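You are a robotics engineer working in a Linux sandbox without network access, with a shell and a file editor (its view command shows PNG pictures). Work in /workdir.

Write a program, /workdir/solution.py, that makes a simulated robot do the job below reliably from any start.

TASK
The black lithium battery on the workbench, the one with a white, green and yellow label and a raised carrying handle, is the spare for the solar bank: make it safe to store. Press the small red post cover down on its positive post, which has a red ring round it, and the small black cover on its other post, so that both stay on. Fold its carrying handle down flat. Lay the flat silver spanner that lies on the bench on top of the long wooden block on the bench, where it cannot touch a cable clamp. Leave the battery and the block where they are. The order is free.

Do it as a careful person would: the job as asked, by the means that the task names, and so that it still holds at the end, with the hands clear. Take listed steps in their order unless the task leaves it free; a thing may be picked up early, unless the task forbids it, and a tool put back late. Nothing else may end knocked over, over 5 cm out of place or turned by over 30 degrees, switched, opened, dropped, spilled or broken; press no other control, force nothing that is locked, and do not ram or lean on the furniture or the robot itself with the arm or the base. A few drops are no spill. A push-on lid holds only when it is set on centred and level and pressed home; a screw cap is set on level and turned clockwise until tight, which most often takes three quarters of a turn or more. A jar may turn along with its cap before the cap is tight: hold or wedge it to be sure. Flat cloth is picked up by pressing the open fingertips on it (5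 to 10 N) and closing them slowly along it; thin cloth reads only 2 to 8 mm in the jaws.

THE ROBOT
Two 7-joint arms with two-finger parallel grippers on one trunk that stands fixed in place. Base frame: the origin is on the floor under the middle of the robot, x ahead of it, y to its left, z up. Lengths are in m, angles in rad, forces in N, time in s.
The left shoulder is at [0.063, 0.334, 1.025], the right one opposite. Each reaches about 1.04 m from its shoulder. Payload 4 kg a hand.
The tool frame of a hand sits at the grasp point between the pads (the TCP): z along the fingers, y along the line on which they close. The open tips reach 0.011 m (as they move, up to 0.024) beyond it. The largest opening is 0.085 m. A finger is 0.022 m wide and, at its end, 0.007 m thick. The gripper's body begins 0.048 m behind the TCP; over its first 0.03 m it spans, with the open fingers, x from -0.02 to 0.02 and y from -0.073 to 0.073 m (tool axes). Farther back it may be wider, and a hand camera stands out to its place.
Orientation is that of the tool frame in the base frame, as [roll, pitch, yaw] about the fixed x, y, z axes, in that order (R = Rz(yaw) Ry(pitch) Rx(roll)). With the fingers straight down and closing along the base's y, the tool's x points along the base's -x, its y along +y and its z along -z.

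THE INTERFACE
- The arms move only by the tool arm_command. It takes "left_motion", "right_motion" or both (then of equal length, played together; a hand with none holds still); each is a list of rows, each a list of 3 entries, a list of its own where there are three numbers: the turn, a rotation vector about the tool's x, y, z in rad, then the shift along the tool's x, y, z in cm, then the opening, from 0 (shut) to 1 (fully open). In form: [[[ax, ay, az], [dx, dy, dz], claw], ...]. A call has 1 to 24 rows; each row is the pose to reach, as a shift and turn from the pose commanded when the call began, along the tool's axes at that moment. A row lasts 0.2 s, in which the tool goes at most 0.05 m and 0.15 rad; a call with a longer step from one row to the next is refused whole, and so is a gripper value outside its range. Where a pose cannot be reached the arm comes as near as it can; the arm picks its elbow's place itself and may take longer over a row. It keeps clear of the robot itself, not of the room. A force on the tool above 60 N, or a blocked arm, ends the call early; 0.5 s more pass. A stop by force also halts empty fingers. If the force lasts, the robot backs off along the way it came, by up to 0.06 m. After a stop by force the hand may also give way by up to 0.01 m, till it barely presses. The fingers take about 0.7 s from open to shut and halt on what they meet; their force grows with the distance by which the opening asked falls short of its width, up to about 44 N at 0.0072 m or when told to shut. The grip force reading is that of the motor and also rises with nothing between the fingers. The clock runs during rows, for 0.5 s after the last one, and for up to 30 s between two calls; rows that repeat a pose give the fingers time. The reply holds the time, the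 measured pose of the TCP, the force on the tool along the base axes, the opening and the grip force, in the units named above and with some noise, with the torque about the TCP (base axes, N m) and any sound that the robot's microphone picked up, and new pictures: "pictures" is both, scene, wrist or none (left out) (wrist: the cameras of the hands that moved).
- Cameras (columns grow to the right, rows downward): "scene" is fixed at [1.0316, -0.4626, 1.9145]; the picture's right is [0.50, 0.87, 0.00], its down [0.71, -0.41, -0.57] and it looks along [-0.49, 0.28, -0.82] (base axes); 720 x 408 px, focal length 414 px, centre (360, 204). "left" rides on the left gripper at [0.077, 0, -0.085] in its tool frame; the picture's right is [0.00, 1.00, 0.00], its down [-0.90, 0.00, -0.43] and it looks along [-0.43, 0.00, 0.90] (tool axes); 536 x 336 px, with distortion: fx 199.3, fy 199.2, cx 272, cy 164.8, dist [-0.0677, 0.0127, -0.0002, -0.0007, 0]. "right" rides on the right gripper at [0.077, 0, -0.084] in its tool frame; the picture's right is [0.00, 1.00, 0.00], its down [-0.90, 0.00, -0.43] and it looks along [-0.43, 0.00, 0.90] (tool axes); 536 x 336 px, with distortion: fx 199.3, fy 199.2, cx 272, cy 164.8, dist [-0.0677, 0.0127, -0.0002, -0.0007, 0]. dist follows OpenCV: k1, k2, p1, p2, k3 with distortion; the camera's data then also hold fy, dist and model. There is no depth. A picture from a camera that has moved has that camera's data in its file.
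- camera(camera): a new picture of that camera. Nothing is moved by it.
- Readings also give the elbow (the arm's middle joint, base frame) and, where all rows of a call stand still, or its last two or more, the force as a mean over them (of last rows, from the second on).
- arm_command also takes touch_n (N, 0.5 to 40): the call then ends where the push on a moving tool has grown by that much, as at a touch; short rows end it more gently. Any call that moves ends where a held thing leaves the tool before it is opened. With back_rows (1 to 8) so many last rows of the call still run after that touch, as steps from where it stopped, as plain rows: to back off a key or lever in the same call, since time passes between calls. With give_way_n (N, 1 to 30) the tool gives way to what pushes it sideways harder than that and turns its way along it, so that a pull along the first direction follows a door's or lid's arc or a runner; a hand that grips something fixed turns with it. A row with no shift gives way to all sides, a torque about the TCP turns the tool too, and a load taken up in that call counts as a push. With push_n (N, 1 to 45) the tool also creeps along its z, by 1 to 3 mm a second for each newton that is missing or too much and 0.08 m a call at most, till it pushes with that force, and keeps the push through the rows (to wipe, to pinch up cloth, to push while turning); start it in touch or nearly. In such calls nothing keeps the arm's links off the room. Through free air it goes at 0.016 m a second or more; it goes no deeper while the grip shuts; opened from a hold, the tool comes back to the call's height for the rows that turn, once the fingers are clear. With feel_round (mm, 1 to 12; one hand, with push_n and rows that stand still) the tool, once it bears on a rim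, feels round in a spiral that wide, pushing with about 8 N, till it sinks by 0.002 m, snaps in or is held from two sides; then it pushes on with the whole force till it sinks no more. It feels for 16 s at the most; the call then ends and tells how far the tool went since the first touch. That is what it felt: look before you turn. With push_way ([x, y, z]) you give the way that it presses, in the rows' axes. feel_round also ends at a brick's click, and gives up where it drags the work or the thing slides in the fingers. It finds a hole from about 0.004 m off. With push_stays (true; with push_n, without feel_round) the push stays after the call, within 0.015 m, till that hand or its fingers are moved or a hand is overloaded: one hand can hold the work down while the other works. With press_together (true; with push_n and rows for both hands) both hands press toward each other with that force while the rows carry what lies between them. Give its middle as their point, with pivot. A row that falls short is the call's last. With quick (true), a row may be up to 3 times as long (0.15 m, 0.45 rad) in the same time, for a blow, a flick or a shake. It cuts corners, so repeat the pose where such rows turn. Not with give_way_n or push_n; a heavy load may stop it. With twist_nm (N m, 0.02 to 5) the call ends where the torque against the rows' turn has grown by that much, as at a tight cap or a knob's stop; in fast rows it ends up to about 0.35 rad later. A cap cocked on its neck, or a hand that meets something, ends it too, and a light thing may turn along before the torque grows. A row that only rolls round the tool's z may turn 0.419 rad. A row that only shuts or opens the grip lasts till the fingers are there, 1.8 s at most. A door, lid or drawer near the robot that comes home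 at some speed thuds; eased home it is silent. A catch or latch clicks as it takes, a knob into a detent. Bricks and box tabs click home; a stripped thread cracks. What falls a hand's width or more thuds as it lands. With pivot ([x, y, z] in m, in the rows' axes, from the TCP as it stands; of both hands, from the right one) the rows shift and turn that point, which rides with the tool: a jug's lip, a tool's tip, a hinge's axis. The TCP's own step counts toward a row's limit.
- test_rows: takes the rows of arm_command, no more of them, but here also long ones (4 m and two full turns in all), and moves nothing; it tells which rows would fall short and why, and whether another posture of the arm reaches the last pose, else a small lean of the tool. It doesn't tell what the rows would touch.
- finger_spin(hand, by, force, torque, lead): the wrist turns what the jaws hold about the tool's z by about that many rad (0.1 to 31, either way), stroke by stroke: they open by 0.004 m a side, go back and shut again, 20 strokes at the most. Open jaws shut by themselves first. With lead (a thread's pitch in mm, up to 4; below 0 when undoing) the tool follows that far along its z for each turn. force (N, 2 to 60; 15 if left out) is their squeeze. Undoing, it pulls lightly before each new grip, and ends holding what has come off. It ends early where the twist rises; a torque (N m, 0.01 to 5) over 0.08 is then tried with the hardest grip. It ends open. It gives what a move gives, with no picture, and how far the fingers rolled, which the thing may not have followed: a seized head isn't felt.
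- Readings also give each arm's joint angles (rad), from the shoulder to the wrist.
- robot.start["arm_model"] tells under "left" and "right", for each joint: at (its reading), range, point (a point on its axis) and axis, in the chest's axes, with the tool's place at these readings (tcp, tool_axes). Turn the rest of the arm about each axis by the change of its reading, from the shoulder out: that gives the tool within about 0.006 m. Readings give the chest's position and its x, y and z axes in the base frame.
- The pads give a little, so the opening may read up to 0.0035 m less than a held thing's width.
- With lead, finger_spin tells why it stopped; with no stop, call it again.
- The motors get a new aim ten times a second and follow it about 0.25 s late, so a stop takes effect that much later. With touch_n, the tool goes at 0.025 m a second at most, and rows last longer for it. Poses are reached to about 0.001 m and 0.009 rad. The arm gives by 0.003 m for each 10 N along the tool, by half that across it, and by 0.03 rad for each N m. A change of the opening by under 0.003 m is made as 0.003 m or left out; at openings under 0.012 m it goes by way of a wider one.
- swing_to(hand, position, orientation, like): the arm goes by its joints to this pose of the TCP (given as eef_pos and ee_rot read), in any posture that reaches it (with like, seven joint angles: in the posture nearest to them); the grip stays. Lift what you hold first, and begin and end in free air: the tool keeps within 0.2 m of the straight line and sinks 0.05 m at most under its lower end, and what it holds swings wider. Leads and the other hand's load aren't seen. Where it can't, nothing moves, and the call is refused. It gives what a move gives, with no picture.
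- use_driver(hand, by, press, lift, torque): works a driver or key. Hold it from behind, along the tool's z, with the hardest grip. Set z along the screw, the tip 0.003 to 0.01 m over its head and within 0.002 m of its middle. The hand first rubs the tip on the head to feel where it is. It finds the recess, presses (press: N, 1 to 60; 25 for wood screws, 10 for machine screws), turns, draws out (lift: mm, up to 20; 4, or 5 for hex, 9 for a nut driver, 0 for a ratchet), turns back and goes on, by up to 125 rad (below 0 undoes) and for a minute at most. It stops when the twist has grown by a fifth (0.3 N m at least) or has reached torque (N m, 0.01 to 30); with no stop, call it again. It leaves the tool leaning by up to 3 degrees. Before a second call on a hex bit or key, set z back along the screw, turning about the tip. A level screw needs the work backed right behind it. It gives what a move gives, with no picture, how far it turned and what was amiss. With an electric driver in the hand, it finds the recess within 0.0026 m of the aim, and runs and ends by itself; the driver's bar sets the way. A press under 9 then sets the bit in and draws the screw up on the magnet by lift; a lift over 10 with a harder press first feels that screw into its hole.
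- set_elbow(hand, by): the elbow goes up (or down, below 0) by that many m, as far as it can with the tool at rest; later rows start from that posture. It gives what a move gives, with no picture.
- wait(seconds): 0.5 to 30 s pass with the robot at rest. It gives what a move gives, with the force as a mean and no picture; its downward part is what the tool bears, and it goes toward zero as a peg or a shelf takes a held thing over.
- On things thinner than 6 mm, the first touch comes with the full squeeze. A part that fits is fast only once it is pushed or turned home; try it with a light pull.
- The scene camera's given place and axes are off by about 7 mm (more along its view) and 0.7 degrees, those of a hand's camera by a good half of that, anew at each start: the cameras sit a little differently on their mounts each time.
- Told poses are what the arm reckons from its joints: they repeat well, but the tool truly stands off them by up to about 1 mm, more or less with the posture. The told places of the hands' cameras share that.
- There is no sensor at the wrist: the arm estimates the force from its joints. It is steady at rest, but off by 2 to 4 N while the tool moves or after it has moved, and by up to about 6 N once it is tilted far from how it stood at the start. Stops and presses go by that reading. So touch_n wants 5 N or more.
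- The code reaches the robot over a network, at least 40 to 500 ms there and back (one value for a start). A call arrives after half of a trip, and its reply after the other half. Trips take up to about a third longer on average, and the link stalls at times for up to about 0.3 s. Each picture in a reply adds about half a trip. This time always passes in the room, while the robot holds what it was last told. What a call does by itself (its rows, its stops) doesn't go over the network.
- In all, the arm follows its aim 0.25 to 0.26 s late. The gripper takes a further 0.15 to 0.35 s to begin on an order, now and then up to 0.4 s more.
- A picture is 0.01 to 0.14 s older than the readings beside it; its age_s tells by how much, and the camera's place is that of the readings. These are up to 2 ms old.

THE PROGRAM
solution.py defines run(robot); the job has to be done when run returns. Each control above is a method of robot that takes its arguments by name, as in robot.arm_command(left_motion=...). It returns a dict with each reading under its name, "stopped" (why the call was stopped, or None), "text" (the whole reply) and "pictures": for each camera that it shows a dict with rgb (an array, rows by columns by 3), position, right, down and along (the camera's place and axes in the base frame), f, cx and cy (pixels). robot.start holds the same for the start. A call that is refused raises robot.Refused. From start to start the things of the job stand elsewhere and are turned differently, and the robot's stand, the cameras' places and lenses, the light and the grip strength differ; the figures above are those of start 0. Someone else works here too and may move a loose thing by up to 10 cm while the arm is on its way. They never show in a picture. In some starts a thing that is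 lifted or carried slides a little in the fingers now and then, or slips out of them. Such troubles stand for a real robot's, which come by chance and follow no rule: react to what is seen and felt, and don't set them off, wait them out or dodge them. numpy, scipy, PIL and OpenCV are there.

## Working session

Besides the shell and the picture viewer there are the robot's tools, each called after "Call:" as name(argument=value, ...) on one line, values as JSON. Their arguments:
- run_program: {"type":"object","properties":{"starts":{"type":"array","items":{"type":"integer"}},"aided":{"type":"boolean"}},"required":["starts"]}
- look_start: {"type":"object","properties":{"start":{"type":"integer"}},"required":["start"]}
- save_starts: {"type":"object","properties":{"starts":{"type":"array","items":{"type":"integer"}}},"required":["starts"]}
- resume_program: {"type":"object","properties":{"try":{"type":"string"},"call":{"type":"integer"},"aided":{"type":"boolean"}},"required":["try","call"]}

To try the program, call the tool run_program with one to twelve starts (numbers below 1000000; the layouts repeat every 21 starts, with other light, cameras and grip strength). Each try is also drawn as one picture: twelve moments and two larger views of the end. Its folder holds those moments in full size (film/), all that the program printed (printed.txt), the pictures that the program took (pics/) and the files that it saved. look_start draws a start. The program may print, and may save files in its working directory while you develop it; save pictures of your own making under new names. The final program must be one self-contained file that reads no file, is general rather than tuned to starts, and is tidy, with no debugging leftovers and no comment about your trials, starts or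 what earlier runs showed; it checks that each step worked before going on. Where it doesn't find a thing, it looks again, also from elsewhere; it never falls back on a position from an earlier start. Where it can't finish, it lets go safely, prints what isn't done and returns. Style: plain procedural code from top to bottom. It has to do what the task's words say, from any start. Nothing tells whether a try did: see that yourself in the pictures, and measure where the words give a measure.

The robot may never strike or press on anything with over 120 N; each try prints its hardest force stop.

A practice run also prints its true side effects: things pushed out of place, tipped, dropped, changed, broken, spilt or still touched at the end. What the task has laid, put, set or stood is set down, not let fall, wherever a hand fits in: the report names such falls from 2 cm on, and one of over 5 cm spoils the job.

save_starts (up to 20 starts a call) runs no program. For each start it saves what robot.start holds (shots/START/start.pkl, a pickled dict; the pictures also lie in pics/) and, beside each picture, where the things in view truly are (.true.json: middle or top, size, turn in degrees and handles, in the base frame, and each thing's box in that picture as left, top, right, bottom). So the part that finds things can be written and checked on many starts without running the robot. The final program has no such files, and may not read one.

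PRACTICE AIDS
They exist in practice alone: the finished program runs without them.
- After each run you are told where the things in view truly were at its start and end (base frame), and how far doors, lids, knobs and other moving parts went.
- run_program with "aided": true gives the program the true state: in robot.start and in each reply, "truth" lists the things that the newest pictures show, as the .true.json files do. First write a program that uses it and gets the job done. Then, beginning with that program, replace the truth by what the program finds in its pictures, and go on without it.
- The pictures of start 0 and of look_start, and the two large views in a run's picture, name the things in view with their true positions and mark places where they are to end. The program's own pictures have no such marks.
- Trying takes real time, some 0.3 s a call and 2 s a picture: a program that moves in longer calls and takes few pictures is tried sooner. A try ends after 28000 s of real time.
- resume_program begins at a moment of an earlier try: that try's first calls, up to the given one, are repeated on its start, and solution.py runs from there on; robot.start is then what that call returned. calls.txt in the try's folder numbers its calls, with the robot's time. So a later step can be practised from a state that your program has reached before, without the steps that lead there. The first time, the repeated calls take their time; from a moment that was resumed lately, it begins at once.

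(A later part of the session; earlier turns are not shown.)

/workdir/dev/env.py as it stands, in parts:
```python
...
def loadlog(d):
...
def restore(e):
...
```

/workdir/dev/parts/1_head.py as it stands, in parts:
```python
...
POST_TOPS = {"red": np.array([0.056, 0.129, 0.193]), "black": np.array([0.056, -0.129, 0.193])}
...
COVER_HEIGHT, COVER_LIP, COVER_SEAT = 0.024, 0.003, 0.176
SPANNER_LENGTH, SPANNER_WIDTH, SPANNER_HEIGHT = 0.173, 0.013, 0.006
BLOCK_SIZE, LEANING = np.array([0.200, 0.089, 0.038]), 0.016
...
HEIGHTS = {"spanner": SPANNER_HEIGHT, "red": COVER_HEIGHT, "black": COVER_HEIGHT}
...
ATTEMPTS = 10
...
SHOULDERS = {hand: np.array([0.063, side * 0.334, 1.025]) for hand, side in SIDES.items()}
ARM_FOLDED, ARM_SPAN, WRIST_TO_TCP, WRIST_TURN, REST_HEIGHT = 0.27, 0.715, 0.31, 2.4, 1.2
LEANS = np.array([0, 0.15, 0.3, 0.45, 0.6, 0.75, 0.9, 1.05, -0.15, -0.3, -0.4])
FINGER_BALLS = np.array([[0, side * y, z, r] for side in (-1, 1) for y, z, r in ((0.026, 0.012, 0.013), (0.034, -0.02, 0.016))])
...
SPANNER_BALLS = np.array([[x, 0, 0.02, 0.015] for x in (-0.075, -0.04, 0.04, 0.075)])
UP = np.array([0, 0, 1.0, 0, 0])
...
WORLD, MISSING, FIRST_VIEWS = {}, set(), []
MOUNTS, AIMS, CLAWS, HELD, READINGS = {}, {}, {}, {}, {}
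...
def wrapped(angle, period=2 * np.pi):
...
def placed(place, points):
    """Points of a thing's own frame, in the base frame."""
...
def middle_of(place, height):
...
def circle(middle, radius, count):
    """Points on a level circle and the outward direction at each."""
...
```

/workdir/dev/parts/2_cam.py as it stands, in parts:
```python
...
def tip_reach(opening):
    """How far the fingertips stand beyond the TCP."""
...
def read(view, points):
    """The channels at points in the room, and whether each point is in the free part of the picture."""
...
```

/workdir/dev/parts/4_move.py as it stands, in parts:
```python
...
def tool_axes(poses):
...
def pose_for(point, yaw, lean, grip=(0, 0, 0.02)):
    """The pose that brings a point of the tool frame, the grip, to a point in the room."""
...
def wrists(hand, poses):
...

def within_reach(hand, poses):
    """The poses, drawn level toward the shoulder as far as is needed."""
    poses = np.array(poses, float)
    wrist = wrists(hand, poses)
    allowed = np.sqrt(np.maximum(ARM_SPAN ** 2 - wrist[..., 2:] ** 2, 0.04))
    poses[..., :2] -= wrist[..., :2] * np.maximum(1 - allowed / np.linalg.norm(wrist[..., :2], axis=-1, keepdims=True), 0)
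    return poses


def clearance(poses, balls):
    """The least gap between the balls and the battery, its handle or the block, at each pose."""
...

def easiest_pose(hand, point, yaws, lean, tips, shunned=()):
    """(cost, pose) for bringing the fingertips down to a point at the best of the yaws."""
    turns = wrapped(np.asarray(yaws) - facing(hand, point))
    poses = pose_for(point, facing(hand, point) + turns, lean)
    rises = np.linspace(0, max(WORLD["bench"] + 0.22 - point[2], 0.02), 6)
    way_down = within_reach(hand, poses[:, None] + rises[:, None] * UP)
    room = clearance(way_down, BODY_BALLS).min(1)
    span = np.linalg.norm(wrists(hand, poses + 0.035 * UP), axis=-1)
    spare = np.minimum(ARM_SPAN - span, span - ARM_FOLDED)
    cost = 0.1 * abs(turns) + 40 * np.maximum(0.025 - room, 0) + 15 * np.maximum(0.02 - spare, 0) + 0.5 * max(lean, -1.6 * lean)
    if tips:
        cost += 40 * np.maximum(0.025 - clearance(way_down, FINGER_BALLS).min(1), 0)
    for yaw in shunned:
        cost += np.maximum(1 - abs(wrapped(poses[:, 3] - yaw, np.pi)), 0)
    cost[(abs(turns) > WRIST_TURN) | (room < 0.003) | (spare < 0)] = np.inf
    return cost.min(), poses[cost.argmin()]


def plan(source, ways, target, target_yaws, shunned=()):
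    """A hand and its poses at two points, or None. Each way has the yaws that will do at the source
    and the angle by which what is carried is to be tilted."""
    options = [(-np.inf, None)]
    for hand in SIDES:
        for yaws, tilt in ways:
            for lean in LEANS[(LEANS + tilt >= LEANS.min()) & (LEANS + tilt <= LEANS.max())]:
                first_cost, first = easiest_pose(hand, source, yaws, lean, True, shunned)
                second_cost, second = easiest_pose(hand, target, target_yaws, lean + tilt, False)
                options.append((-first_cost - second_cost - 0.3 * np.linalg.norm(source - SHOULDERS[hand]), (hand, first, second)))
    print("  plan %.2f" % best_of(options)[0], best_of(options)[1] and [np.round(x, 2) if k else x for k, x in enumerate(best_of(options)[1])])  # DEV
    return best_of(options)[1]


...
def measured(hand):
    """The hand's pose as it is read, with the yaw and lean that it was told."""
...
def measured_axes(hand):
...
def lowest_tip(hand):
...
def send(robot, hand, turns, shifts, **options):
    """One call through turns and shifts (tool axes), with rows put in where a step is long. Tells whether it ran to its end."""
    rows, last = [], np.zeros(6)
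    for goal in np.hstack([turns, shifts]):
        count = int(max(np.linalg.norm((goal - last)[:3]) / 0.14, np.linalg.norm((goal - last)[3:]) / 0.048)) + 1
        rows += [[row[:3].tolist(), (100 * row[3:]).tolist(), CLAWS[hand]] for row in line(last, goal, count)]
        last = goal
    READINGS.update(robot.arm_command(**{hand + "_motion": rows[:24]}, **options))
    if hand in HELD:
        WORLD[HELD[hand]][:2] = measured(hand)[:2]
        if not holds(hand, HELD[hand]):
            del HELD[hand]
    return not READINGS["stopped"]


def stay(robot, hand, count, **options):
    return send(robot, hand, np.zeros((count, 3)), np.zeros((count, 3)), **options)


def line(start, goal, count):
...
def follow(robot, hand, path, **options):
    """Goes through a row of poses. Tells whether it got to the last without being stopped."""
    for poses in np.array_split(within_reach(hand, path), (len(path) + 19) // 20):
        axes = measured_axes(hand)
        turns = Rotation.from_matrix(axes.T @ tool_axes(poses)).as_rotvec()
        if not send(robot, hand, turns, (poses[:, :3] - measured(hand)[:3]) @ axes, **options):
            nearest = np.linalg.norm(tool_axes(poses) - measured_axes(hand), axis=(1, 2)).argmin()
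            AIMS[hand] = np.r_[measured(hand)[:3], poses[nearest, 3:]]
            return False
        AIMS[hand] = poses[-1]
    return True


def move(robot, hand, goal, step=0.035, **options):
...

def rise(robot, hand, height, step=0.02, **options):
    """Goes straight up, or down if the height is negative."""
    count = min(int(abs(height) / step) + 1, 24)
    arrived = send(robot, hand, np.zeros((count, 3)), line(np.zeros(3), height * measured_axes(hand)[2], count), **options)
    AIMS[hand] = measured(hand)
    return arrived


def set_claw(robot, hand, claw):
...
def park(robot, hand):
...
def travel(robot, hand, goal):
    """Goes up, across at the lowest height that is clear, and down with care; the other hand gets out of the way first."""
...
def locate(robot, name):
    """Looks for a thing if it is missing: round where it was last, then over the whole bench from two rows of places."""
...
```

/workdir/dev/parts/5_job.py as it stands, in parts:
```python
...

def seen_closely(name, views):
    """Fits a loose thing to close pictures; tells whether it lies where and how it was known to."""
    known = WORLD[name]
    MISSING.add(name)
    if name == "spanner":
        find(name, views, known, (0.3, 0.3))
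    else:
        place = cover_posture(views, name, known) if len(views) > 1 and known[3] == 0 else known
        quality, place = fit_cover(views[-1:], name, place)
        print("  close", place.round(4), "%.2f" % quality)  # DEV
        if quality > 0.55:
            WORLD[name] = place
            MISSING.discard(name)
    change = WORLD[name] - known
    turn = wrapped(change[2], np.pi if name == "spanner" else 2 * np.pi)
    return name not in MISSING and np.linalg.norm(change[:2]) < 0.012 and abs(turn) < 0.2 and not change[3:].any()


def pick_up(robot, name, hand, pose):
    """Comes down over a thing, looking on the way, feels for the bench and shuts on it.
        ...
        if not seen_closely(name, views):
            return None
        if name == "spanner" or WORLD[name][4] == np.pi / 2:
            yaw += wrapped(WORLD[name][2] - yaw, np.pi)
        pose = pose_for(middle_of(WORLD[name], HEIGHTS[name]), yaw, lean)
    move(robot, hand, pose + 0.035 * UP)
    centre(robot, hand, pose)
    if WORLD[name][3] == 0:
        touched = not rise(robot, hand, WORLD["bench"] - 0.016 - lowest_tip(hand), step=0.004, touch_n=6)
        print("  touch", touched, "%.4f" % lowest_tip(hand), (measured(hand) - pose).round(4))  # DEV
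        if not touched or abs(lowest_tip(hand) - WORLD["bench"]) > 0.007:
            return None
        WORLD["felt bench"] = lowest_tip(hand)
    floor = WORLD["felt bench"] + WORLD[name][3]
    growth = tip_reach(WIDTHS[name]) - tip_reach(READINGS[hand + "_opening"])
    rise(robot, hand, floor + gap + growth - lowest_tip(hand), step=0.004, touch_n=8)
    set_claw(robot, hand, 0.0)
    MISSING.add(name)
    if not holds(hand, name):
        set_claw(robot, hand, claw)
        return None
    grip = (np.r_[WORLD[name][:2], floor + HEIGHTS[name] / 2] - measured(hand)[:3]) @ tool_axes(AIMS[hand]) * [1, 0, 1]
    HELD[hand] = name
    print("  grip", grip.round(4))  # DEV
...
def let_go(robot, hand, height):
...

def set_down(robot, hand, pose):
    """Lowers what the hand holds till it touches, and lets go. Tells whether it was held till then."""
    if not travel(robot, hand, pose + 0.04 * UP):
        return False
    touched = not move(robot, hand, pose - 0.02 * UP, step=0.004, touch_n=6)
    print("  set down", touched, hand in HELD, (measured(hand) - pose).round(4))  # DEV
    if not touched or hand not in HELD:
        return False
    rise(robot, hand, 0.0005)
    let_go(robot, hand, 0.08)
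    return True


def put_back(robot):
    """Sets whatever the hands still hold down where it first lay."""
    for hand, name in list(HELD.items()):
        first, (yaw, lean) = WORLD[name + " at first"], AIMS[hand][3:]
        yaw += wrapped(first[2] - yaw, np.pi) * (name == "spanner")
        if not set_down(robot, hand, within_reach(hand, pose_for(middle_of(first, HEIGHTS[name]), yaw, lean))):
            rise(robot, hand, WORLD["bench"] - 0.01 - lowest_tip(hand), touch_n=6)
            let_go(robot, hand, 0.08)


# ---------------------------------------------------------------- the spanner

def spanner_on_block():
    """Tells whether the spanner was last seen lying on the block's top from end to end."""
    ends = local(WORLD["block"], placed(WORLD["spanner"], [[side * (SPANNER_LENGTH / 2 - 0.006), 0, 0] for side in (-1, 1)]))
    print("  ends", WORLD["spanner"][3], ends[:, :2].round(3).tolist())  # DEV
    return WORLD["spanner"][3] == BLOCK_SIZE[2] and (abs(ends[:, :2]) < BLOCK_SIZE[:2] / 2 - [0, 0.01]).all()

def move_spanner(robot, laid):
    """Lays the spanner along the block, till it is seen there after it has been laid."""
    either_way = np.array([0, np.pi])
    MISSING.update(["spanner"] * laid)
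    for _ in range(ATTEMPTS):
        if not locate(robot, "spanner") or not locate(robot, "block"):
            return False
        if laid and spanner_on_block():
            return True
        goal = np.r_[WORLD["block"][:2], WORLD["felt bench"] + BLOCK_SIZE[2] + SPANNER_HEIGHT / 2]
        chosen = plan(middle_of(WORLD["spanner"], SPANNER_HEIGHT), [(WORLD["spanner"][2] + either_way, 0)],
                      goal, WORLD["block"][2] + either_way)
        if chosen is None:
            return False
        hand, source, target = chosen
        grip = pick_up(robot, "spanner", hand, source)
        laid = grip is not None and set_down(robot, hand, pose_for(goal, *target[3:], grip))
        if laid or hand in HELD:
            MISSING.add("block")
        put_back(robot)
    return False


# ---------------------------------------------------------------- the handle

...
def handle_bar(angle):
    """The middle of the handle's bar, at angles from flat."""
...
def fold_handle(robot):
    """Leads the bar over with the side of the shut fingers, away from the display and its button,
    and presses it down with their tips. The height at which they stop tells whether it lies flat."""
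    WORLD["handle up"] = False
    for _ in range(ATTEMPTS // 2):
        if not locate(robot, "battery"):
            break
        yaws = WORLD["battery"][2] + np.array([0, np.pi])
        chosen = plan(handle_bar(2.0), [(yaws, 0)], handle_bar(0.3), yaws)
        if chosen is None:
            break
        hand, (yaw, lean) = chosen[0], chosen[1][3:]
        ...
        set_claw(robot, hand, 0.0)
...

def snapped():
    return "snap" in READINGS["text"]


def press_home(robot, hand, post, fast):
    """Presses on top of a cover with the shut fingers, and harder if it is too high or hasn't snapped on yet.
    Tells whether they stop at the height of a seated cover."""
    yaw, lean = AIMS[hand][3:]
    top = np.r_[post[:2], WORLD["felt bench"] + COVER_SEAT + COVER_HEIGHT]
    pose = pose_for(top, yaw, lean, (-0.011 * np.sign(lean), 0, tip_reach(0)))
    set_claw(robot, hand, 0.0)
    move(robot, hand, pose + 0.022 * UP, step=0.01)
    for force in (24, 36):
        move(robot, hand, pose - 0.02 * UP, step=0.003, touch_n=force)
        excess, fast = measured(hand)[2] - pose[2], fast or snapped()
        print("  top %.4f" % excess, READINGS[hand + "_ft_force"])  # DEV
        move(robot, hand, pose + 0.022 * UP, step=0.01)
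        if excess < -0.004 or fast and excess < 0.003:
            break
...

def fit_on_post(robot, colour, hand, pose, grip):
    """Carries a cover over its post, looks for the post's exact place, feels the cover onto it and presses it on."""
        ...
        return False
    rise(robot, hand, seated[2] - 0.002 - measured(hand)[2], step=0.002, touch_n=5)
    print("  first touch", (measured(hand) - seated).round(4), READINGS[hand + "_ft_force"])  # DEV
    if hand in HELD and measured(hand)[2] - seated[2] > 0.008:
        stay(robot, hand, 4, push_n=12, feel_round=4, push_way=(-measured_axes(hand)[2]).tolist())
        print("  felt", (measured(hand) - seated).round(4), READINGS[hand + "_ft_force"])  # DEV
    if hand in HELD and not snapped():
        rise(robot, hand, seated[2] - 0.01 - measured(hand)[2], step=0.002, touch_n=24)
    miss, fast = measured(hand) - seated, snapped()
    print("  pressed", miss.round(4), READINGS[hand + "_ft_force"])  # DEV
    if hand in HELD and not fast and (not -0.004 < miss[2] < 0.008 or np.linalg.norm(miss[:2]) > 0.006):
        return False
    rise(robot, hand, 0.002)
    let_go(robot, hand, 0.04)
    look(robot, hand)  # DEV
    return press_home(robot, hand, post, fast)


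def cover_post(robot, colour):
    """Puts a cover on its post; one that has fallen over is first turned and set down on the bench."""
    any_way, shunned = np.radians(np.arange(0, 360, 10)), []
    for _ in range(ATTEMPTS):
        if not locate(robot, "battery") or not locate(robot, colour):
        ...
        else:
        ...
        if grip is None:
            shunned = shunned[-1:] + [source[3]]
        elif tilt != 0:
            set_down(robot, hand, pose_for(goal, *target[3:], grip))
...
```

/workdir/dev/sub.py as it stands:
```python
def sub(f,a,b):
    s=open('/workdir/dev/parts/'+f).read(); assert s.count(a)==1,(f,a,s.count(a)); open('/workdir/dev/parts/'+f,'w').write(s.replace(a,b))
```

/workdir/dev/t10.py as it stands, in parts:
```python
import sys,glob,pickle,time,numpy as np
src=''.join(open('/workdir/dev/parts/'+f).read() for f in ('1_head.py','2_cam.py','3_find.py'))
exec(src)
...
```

```bash
cd /workdir && cp -r dev/parts dev/parts_v2 && python3 - <<'E'
exec(open('/workdir/dev/sub.py').read())
sub('1_head.py','ARM_FOLDED, ARM_SPAN, WRIST_TO_TCP, WRIST_TURN, REST_HEIGHT = 0.27, 0.715, 0.31, 2.4, 1.2\n',
'''UPPER_ARM, FOREARM, WRIST_TO_TCP, ARM_FOLDED, ARM_SPAN = 0.421, 0.314, 0.31, 0.27, 0.715
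WRIST_BEND, WRIST_TURN, REST_HEIGHT = 1.93, 2.3, 1.2
EITHER_WAY, ANY_WAY = np.array([0, np.pi]), np.radians(np.arange(0, 360, 10))
''')
sub('4_move.py','''def within_reach(hand, poses):
    """The poses, drawn level toward the shoulder as far as is needed."""
    poses = np.array(poses, float)
    wrist = wrists(hand, poses)
''','''def wrist_bend(hand, poses):
    """The angle between the forearm and the fingers with the elbow up, and how much a lean straightens it."""
    wrist, lean = wrists(hand, poses), poses[..., 4]
    span = np.clip(np.linalg.norm(wrist, axis=-1), ARM_FOLDED, ARM_SPAN)
    slope = np.arcsin(wrist[..., 2] / span) - np.arccos((span ** 2 + FOREARM ** 2 - UPPER_ARM ** 2) / (2 * span * FOREARM))
    outward = np.cos(poses[..., 3] - np.arctan2(wrist[..., 1], wrist[..., 0]))
    return np.arccos(np.cos(slope) * np.sin(lean) * outward - np.sin(slope) * np.cos(lean)), outward


def within_reach(hand, poses):
    """The poses, leant outward and drawn level toward the shoulder as far as is needed."""
    poses = np.array(poses, float)
    for _ in range(3):
        bend, outward = wrist_bend(hand, poses)
        poses[..., 4] += 0.6 * outward * np.maximum(bend - WRIST_BEND, 0)
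    wrist = wrists(hand, poses)
''')
sub('4_move.py','''    spare = np.minimum(ARM_SPAN - span, span - ARM_FOLDED)
''','''    spare = np.min([ARM_SPAN - span, span - ARM_FOLDED, 0.2 * (WRIST_BEND - wrist_bend(hand, poses + 0.035 * UP)[0])], 0)
''')
sub('4_move.py','''    for yaw in shunned:
        cost += np.maximum(1 - abs(wrapped(poses[:, 3] - yaw, np.pi)), 0)
''','''    for failed in shunned:
        if np.linalg.norm(failed[:3] - point) < 0.04:
            cost += np.maximum(1 - abs(wrapped(poses[:, 3] - failed[3], np.pi)), 0)
''')
sub('4_move.py','def easiest_pose(hand, point, yaws, lean, tips, shunned=()):','def easiest_pose(hand, point, yaws, lean, tips, shunned):')
sub('4_move.py','lean + tilt, False)','lean + tilt, False, shunned)')
sub('4_move.py','''    and the angle by which what is carried is to be tilted."""''','''    and the angle by which what is carried is to be tilted. Poses like the shunned ones are avoided."""''')
sub('4_move.py','''    """One call through turns and shifts (tool axes), with rows put in where a step is long. Tells whether it ran to its end."""''','''    """One call through turns and shifts (tool axes), with rows put in where a step is long."""''')
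sub('4_move.py','''            del HELD[hand]
    return not READINGS["stopped"]
''','''            del HELD[hand]
''')
sub('4_move.py','    return send(robot, hand, np.zeros((count, 3)), np.zeros((count, 3)), **options)','    send(robot, hand, np.zeros((count, 3)), np.zeros((count, 3)), **options)')
sub('4_move.py','''    """Goes through a row of poses. Tells whether it got to the last without being stopped."""''','''    """Goes through a row of poses. Tells whether it got to the last."""''')
sub('4_move.py','''        if not send(robot, hand, turns, (poses[:, :3] - measured(hand)[:3]) @ axes, **options):
            nearest = np.linalg.norm(tool_axes(poses) - measured_axes(hand), axis=(1, 2)).argmin()
            AIMS[hand] = np.r_[measured(hand)[:3], poses[nearest, 3:]]
            return False
''','''        send(robot, hand, turns, (poses[:, :3] - measured(hand)[:3]) @ axes, **options)
        askew = np.linalg.norm(tool_axes(poses) - measured_axes(hand), axis=(1, 2))
        if READINGS["stopped"] or askew[-1] > 0.1 or np.linalg.norm(poses[-1] - np.r_[measured(hand)[:3], poses[-1, 3:]]) > 0.01:
            AIMS[hand] = np.r_[measured(hand)[:3], poses[askew.argmin(), 3:]]
            return False
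''')
sub('4_move.py','np.linalg.norm(poses[-1] - np.r_[measured(hand)[:3], poses[-1, 3:]]) > 0.01','np.linalg.norm((poses[-1] - measured(hand))[:3]) > 0.01')
sub('4_move.py','''def rise(robot, hand, height, step=0.02, **options):
    """Goes straight up, or down if the height is negative."""
    count = min(int(abs(height) / step) + 1, 24)
    arrived = send(robot, hand, np.zeros((count, 3)), line(np.zeros(3), height * measured_axes(hand)[2], count), **options)
    AIMS[hand] = measured(hand)
    return arrived
''','''def shift(robot, hand, offset, step, **options):
    """Goes straight by an offset in the base frame."""
    count = min(int(np.linalg.norm(offset) / step) + 1, 24)
    send(robot, hand, np.zeros((count, 3)), line(np.zeros(3), offset @ measured_axes(hand), count), **options)
    AIMS[hand] = measured(hand)


def lower(robot, hand, depth, force, step=0.004):
    """Goes straight down by a depth, or till it touches with a force. Tells whether it touched."""
    shift(robot, hand, -depth * UP[:3], step, touch_n=force)
    return bool(READINGS["stopped"])


def downward(hand):
    return (-measured_axes(hand)[2]).tolist()


def fingertip(lean):
    """The lowest point of the shut fingers, in the tool frame."""
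    return -0.011 * np.sign(lean), 0, tip_reach(0)
''')
sub('5_job.py','''        touched = not rise(robot, hand, WORLD["bench"] - 0.016 - lowest_tip(hand), step=0.004, touch_n=6)
''','''        touched = lower(robot, hand, lowest_tip(hand) - WORLD["bench"] + 0.016, 6)
''')
sub('5_job.py','rise(robot, hand, floor + gap + growth - lowest_tip(hand), step=0.004, touch_n=8)','lower(robot, hand, lowest_tip(hand) - floor - gap - growth, 8)')
s=open('dev/parts/5_job.py').read()
a=s.index('def set_down'); b=s.index('# ---------------------------------------------------------------- the spanner')
s=s[:a]+'''def set_down(robot, hand, pose):
    """Lowers what the hand holds till it touches, and lets go. Tells whether it was held till then."""
    if not travel(robot, hand, pose + 0.04 * UP) or hand not in HELD:
        return False
    move(robot, hand, pose - 0.02 * UP, step=0.004, touch_n=6)
    print("  set down", bool(READINGS["stopped"]), hand in HELD, (measured(hand) - pose).round(4))  # DEV
    if not READINGS["stopped"] or hand not in HELD:
        return False
    shift(robot, hand, 0.0005 * UP[:3], 0.004)
    let_go(robot, hand, 0.08)
    return True


def put_back(robot):
    """Sets whatever the hands still hold down where it first lay: directly, by way of the resting pose, or else beneath the hand."""
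    for hand, name in list(HELD.items()):
        first, (yaw, lean) = WORLD[name + " at first"], AIMS[hand][3:]
        yaw += wrapped(first[2] - yaw, np.pi) * (name == "spanner")
        pose = within_reach(hand, pose_for(middle_of(first, HEIGHTS[name]), yaw, lean))
        set_down(robot, hand, pose)
        if hand in HELD:
            park(robot, hand)
            set_down(robot, hand, pose)
        if hand in HELD:
            lower(robot, hand, lowest_tip(hand) - WORLD["bench"] + 0.016, 6)
            let_go(robot, hand, 0.08)


'''+s[b:]
a=s.index('def move_spanner'); b=s.index('# ---------------------------------------------------------------- the handle')
s=s[:a]+'''def drag_clear(robot):
    """Slides the spanner a little under the shut fingertips: away from the block and the battery, and toward where it first lay."""
    top = middle_of(WORLD["spanner"], 2 * SPANNER_HEIGHT)
    goals = circle(top, 0.04, 16)[0]
    room = np.minimum(clearance(pose_for(goals, WORLD["spanner"][2], 0), SPANNER_BALLS), 0.06)
    goal = goals[np.argmax(room - 0.3 * np.linalg.norm(goals - placed(WORLD["spanner at first"], [0, 0, 0]), axis=1))]
    chosen = plan(top, [(ANY_WAY, 0)], goal, ANY_WAY)
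    MISSING.add("spanner")
    if chosen is None:
        return
    hand, (yaw, lean) = chosen[0], chosen[1][3:]
    pose = pose_for(top, yaw, lean, fingertip(lean))
    if travel(robot, hand, pose + 0.07 * UP):
        set_claw(robot, hand, 0.0)
        if lower(robot, hand, 0.09, 6) and measured(hand)[2] < pose[2] + 0.015:
            shift(robot, hand, goal - top, 0.004, push_n=8, push_way=downward(hand))
        print("  dragged", (goal - top).round(3), (measured(hand) - pose).round(4))  # DEV
        move(robot, hand, AIMS[hand] + 0.07 * UP)


def move_spanner(robot, laid):
    """Lays the spanner along the block, till it is seen there after it has been laid."""
    MISSING.update(["spanner"] * laid)
    for _ in range(ATTEMPTS):
        if not locate(robot, "spanner") or not locate(robot, "block"):
            return False
        if laid and spanner_on_block():
            return True
        known, grip = WORLD["spanner"].copy(), None
        goal = np.r_[WORLD["block"][:2], WORLD["felt bench"] + BLOCK_SIZE[2] + SPANNER_HEIGHT / 2]
        chosen = plan(middle_of(known, SPANNER_HEIGHT), [(known[2] + EITHER_WAY, 0)], goal, WORLD["block"][2] + EITHER_WAY)
        if chosen is not None:
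            hand, source, target = chosen
            grip = pick_up(robot, "spanner", hand, source)
        laid = grip is not None and set_down(robot, hand, pose_for(goal, *target[3:], grip))
        if laid or HELD:
            MISSING.add("block")
            put_back(robot)
        elif "spanner" not in MISSING and unchanged("spanner", known):
            drag_clear(robot)
    return False


'''+s[b:]
a=s.index('def snapped'); b=s.index('def fit_on_post')
s=s[:a]+'''def snapped():
    return "snap" in READINGS["text"]


def press_home(robot, hand, post):
    """Presses firmly on top of a cover with the shut fingers. Tells whether they stop at the height of a seated cover."""
    yaw, lean = AIMS[hand][3:]
    pose = pose_for(np.r_[post[:2], WORLD["felt bench"] + COVER_SEAT + COVER_HEIGHT], yaw, lean, fingertip(lean))
    set_claw(robot, hand, 0.0)
    move(robot, hand, pose + 0.022 * UP, step=0.01)
    pressed = lower(robot, hand, 0.045, 33, step=0.003)
    excess = measured(hand)[2] - pose[2]
    print("  top %.4f" % excess, READINGS[hand + "_ft_force"])  # DEV
    move(robot, hand, pose + 0.022 * UP, step=0.01)
    return pressed and -0.004 < excess < 0.003


'''+s[b:]
open('dev/parts/5_job.py','w').write(s)
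sub('5_job.py','''def seen_closely(name, views):''','''def unchanged(name, known):
    change = WORLD[name] - known
    turn = wrapped(change[2], np.pi if name == "spanner" else 2 * np.pi)
    return np.linalg.norm(change[:2]) < 0.012 and abs(turn) < 0.2 and not change[3:].any()


def seen_closely(name, views):''')
sub('5_job.py','''    change = WORLD[name] - known
    turn = wrapped(change[2], np.pi if name == "spanner" else 2 * np.pi)
    return name not in MISSING and np.linalg.norm(change[:2]) < 0.012 and abs(turn) < 0.2 and not change[3:].any()
''','''    return name not in MISSING and unchanged(name, known)
''')
sub('5_job.py','yaws = WORLD["battery"][2] + np.array([0, np.pi])','yaws = WORLD["battery"][2] + EITHER_WAY')
sub('5_job.py','rise(robot, hand, seated[2] - 0.002 - measured(hand)[2], step=0.002, touch_n=5)','lower(robot, hand, measured(hand)[2] - seated[2] + 0.002, 5, step=0.002)')
sub('5_job.py','push_way=(-measured_axes(hand)[2]).tolist())','push_way=downward(hand))')
sub('5_job.py','rise(robot, hand, seated[2] - 0.01 - measured(hand)[2], step=0.002, touch_n=24)','lower(robot, hand, measured(hand)[2] - seated[2] + 0.01, 24, step=0.002)')
sub('5_job.py','''    miss, fast = measured(hand) - seated, snapped()
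''','''    miss = measured(hand) - seated
''')
sub('5_job.py','if hand in HELD and not fast and (not','if hand in HELD and not snapped() and (not')
sub('5_job.py','''    rise(robot, hand, 0.002)
    let_go(robot, hand, 0.04)''','''    let_go(robot, hand, 0.04)''')
sub('5_job.py','return press_home(robot, hand, post, fast)','return press_home(robot, hand, post)')
sub('5_job.py','    any_way, shunned = np.radians(np.arange(0, 360, 10)), []\n','    shunned = []\n')
s=open('dev/parts/5_job.py').read().replace('any_way','ANY_WAY'); open('dev/parts/5_job.py','w').write(s)
sub('5_job.py','''            shunned = shunned[-1:] + [source[3]]
''','''            shunned.append(source)
''')
sub('5_job.py','''            return True
        put_back(robot)
    return False


# ---------------------------------------------------------------- the job''','''            return True
        if HELD:
            shunned.append(target)
            put_back(robot)
    return False


# ---------------------------------------------------------------- the job''')
sub('5_job.py','goal, ANY_WAY, shunned)','goal, ANY_WAY, shunned[-2:])')
E
grep -n "rise(" dev/parts/*.py
cat > dev/t33.py <<'E'
exec(open("/workdir/dev/env.py").read())
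import os
P=print; buf=[]
def print(*a): buf.append(' '.join(map(str,a)))
for d in sorted(glob.glob('/workdir/runs/015_*')+glob.glob('/workdir/runs/016_*')):
    L=loadlog(os.path.basename(d))['log']; restore(L[28]); out=[]; t0=time.time()
    goal = np.r_[WORLD["block"][:2], WORLD["felt bench"] + BLOCK_SIZE[2] + SPANNER_HEIGHT / 2]; k=WORLD['spanner']
    C=[plan(middle_of(k, SPANNER_HEIGHT), [(k[2] + EITHER_WAY, 0)], goal, WORLD["block"][2] + EITHER_WAY)]
    WORLD['handle up']=False; yaws = WORLD["battery"][2] + EITHER_WAY
    C.append(plan(handle_bar(2.0), [(yaws, 0)], handle_bar(0.3), yaws))
    for c in ('black','red'): C.append(plan(middle_of(WORLD[c], COVER_HEIGHT), [(ANY_WAY,0)], placed(WORLD["battery"], POST_TOPS[c]), ANY_WAY))
    P(d[-2:],' | '.join('%s %s y%.1f>%.1f l%.2f'%(b.split()[1],c[0][0],c[1][3],c[2][3],c[1][4]) if c else 'NONE' for b,c in zip(buf[-4:],C)),'%.1fs'%(time.time()-t0))
E
python3 dev/t33.py
```

```text
42 -0.28 r y-0.1>-1.5 l0.00 | -0.53 l y0.1>0.1 l0.15 | -0.64 l y-0.0>-0.7 l0.45 | -0.70 r y0.9>0.7 l0.45 0.2s
43 -0.22 r y0.1>0.1 l0.00 | -0.35 l y-0.0>-0.0 l0.15 | -0.49 l y0.9>0.0 l-0.15 | -0.35 r y0.3>0.7 l0.15 0.2s
44 -0.50 r y-1.5>-1.5 l0.00 | -0.24 l y0.0>0.0 l0.00 | -0.18 l y0.2>-0.2 l0.00 | -0.19 r y0.3>0.7 l0.00 0.2s
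45 -0.36 r y1.7>-1.1 l0.00 | -0.22 l y0.0>0.0 l0.00 | -0.18 l y0.2>-0.2 l0.00 | -0.19 r y0.3>0.7 l0.00 0.2s
46 -0.43 r y-1.3>-1.3 l0.00 | -0.25 l y-0.0>-0.0 l0.00 | -0.18 l y0.2>-0.2 l0.00 | -0.19 r y0.3>0.7 l0.00 0.2s
47 -0.27 r y-0.3>-0.8 l0.00 | -0.38 l y0.0>0.0 l0.15 | -0.19 l y0.2>-0.2 l0.00 | -0.30 r y0.3>0.7 l0.00 0.2s
48 -0.24 r y-0.1>0.2 l0.00 | -0.56 l y-0.1>-0.1 l0.30 | -0.18 l y0.0>-0.3 l0.00 | -0.51 r y-0.5>0.5 l-0.15 0.2s
49 -0.41 r y1.5>0.9 l0.00 | -0.23 l y-0.0>-0.0 l0.00 | -0.24 l y0.9>-0.3 l0.00 | -0.17 r y0.2>0.7 l0.00 0.2s
50 -0.46 r y-1.3>-2.0 l0.00 | -0.24 l y0.1>0.1 l0.00 | -0.16 l y0.2>-0.2 l0.00 | -0.21 l y-0.7>-0.7 l0.00 0.2s
51 -0.37 r y-0.6>-1.4 l0.00 | -0.17 l y-0.3>-0.3 l0.00 | -0.47 l y0.9>0.3 l-0.15 | -0.19 l y-0.7>-0.3 l0.00 0.2s
52 -0.26 r y-0.3>0.3 l0.00 | -0.25 l y0.1>0.1 l0.00 | -0.35 l y1.0>-0.3 l0.00 | -0.17 r y0.2>0.7 l0.00 0.2s
53 -0.51 r y1.6>1.4 l0.00 | -0.52 l y-0.3>-0.3 l0.30 | -0.18 l y0.0>-0.3 l0.00 | -0.86 r y-0.5>-0.3 l-0.30 0.2s
54 -0.33 r y-1.9>-1.0 l0.00 | -0.28 l y0.0>0.0 l0.00 | -0.82 l y-1.0>-0.7 l0.60 | -0.14 r y0.0>0.7 l0.00 0.2s
55 -0.36 r y1.1>-1.7 l0.00 | -0.29 l y0.2>0.2 l0.00 | -0.18 l y0.2>-0.3 l0.00 | -0.18 r y0.2>0.5 l0.00 0.2s
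56 -0.28 r y0.1>-1.6 l0.00 | -0.33 l y0.4>0.4 l0.00 | -0.17 l y0.2>-0.5 l0.00 | -0.17 r y0.2>0.5 l0.00 0.2s
57 -0.35 r y1.6>0.2 l0.00 | -0.40 l y0.0>0.0 l0.15 | -0.18 l y0.2>-0.2 l0.00 | -0.19 r y0.3>0.5 l0.00 0.2s
58 -0.20 r y0.6>-0.2 l0.00 | -0.23 l y-0.0>-0.0 l0.00 | -0.18 l y0.2>-0.2 l0.00 | -0.19 r y0.3>0.7 l0.00 0.2s
```

```bash
cd /workdir && ls dev dev/parts runs | head -100 && wc -l dev/parts/* && cat dev/build.py dev/wrap.py
```

```text
dev:
base.py
build.py
cal.pkl
data.py
det.py
env.py
exp1.py
exp2.py
mont.py
o.sh
parts
parts_v1
parts_v2
show.py
sub.py
sumr.py
survey.py
t1.py
t10.py
t11.py
t12.py
t13.py
t14.py
t15.py
t16.py
t17.py
t18.py
t19.py
t2.py
t20.py
t21.py
t22.py
t23.py
t24.py
t25.py
t26.py
t27.py
t28.py
t29.py
t3.py
t30.py
t31.py
t32.py
t33.py
t4.py
t5.py
t6.py
t7.py
t8.py
t9.py
vis.py
wrap.py

dev/parts:
1_head.py
2_cam.py
3_find.py
4_move.py
5_job.py

runs:
003_start8
004_start8
005_start0
005_start11
006_start21
006_start22
006_start23
006_start24
006_start25
006_start26
006_start27
006_start28
006_start29
006_start30
006_start31
006_start32
007_start33
007_start34
007_start35
007_start36
007_start37
007_start38
007_start39
007_start40
007_start41
008_start29
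009_start21
009_start29
010_start22
010_start23
010_start24
010_start30
010_start32
010_start33
010_start38
010_start39
011_start22
011_start23
  109 dev/parts/1_head.py
  171 dev/parts/2_cam.py
  328 dev/parts/3_find.py
  270 dev/parts/4_move.py
  335 dev/parts/5_job.py
 1213 total
import sys,glob
src=''.join(open(f).read() for f in sorted(glob.glob('/workdir/dev/parts/*.py')))
if sys.argv[1]=='dev':
    src+=open('/workdir/dev/wrap.py').read()
    for f in sys.argv[2:]: src+=open('/workdir/dev/'+f).read()
else:
    src=''.join(l for l in src.splitlines(True) if not l.rstrip().endswith('# DEV'))
compile(src,'solution.py','exec')
open('/workdir/solution.py','w').write(src)
print(len(src.splitlines()),'lines')


# DEV WRAPPER
import pickle as _pickle, traceback as _tb, builtins as _b, sys as _sys
_run = run
_LOG = []
_OUT = []
def print(*a):
    _OUT.append("[%d] " % len(_LOG) + " ".join(map(str, a)))
    if not str(a[0]).startswith(" "): _b.print(*a)
class _Robot:
    def __init__(self, robot):
        self._r = robot; self.start = robot.start; self.Refused = robot.Refused
    def __getattr__(self, name):
        def call(**kw):
            r = getattr(self._r, name)(**kw)
            f = _sys._getframe(1); st = []
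            while f: st.append(f.f_code.co_name); f = f.f_back
            _LOG.append(dict(call=name, kw=kw, r=dict(r), stack=st, aims={h: a.copy() for h, a in AIMS.items()}, world={k: (v.copy() if hasattr(v, 'copy') else v) for k, v in WORLD.items()}, held=dict(HELD), mounts=dict(MOUNTS)))
            s = r.get("stopped")
            if s and "as much as was asked" not in s: print("  STOP", s[:200])
            for l in r["text"].split("\n"):
                if not l.startswith(("left_", "right_", "chest", "time", "stopped", "left joints", "right joints", "head pan")) and l.strip(): print("  TEXT", l[:200])
            return r
        return call
def run(robot):
    try:
        _run(_Robot(robot))
        _b.print('calls', len(_LOG), 'slips', sum('left the tool' in l for l in _OUT))
    except Exception:
        print(_tb.format_exc()[-600:])
    _pickle.dump(dict(start=dict(robot.start), log=_LOG), open("log.pkl", "wb"))
    open("out.txt", "w").write("\n".join(_OUT) + "\n")
```

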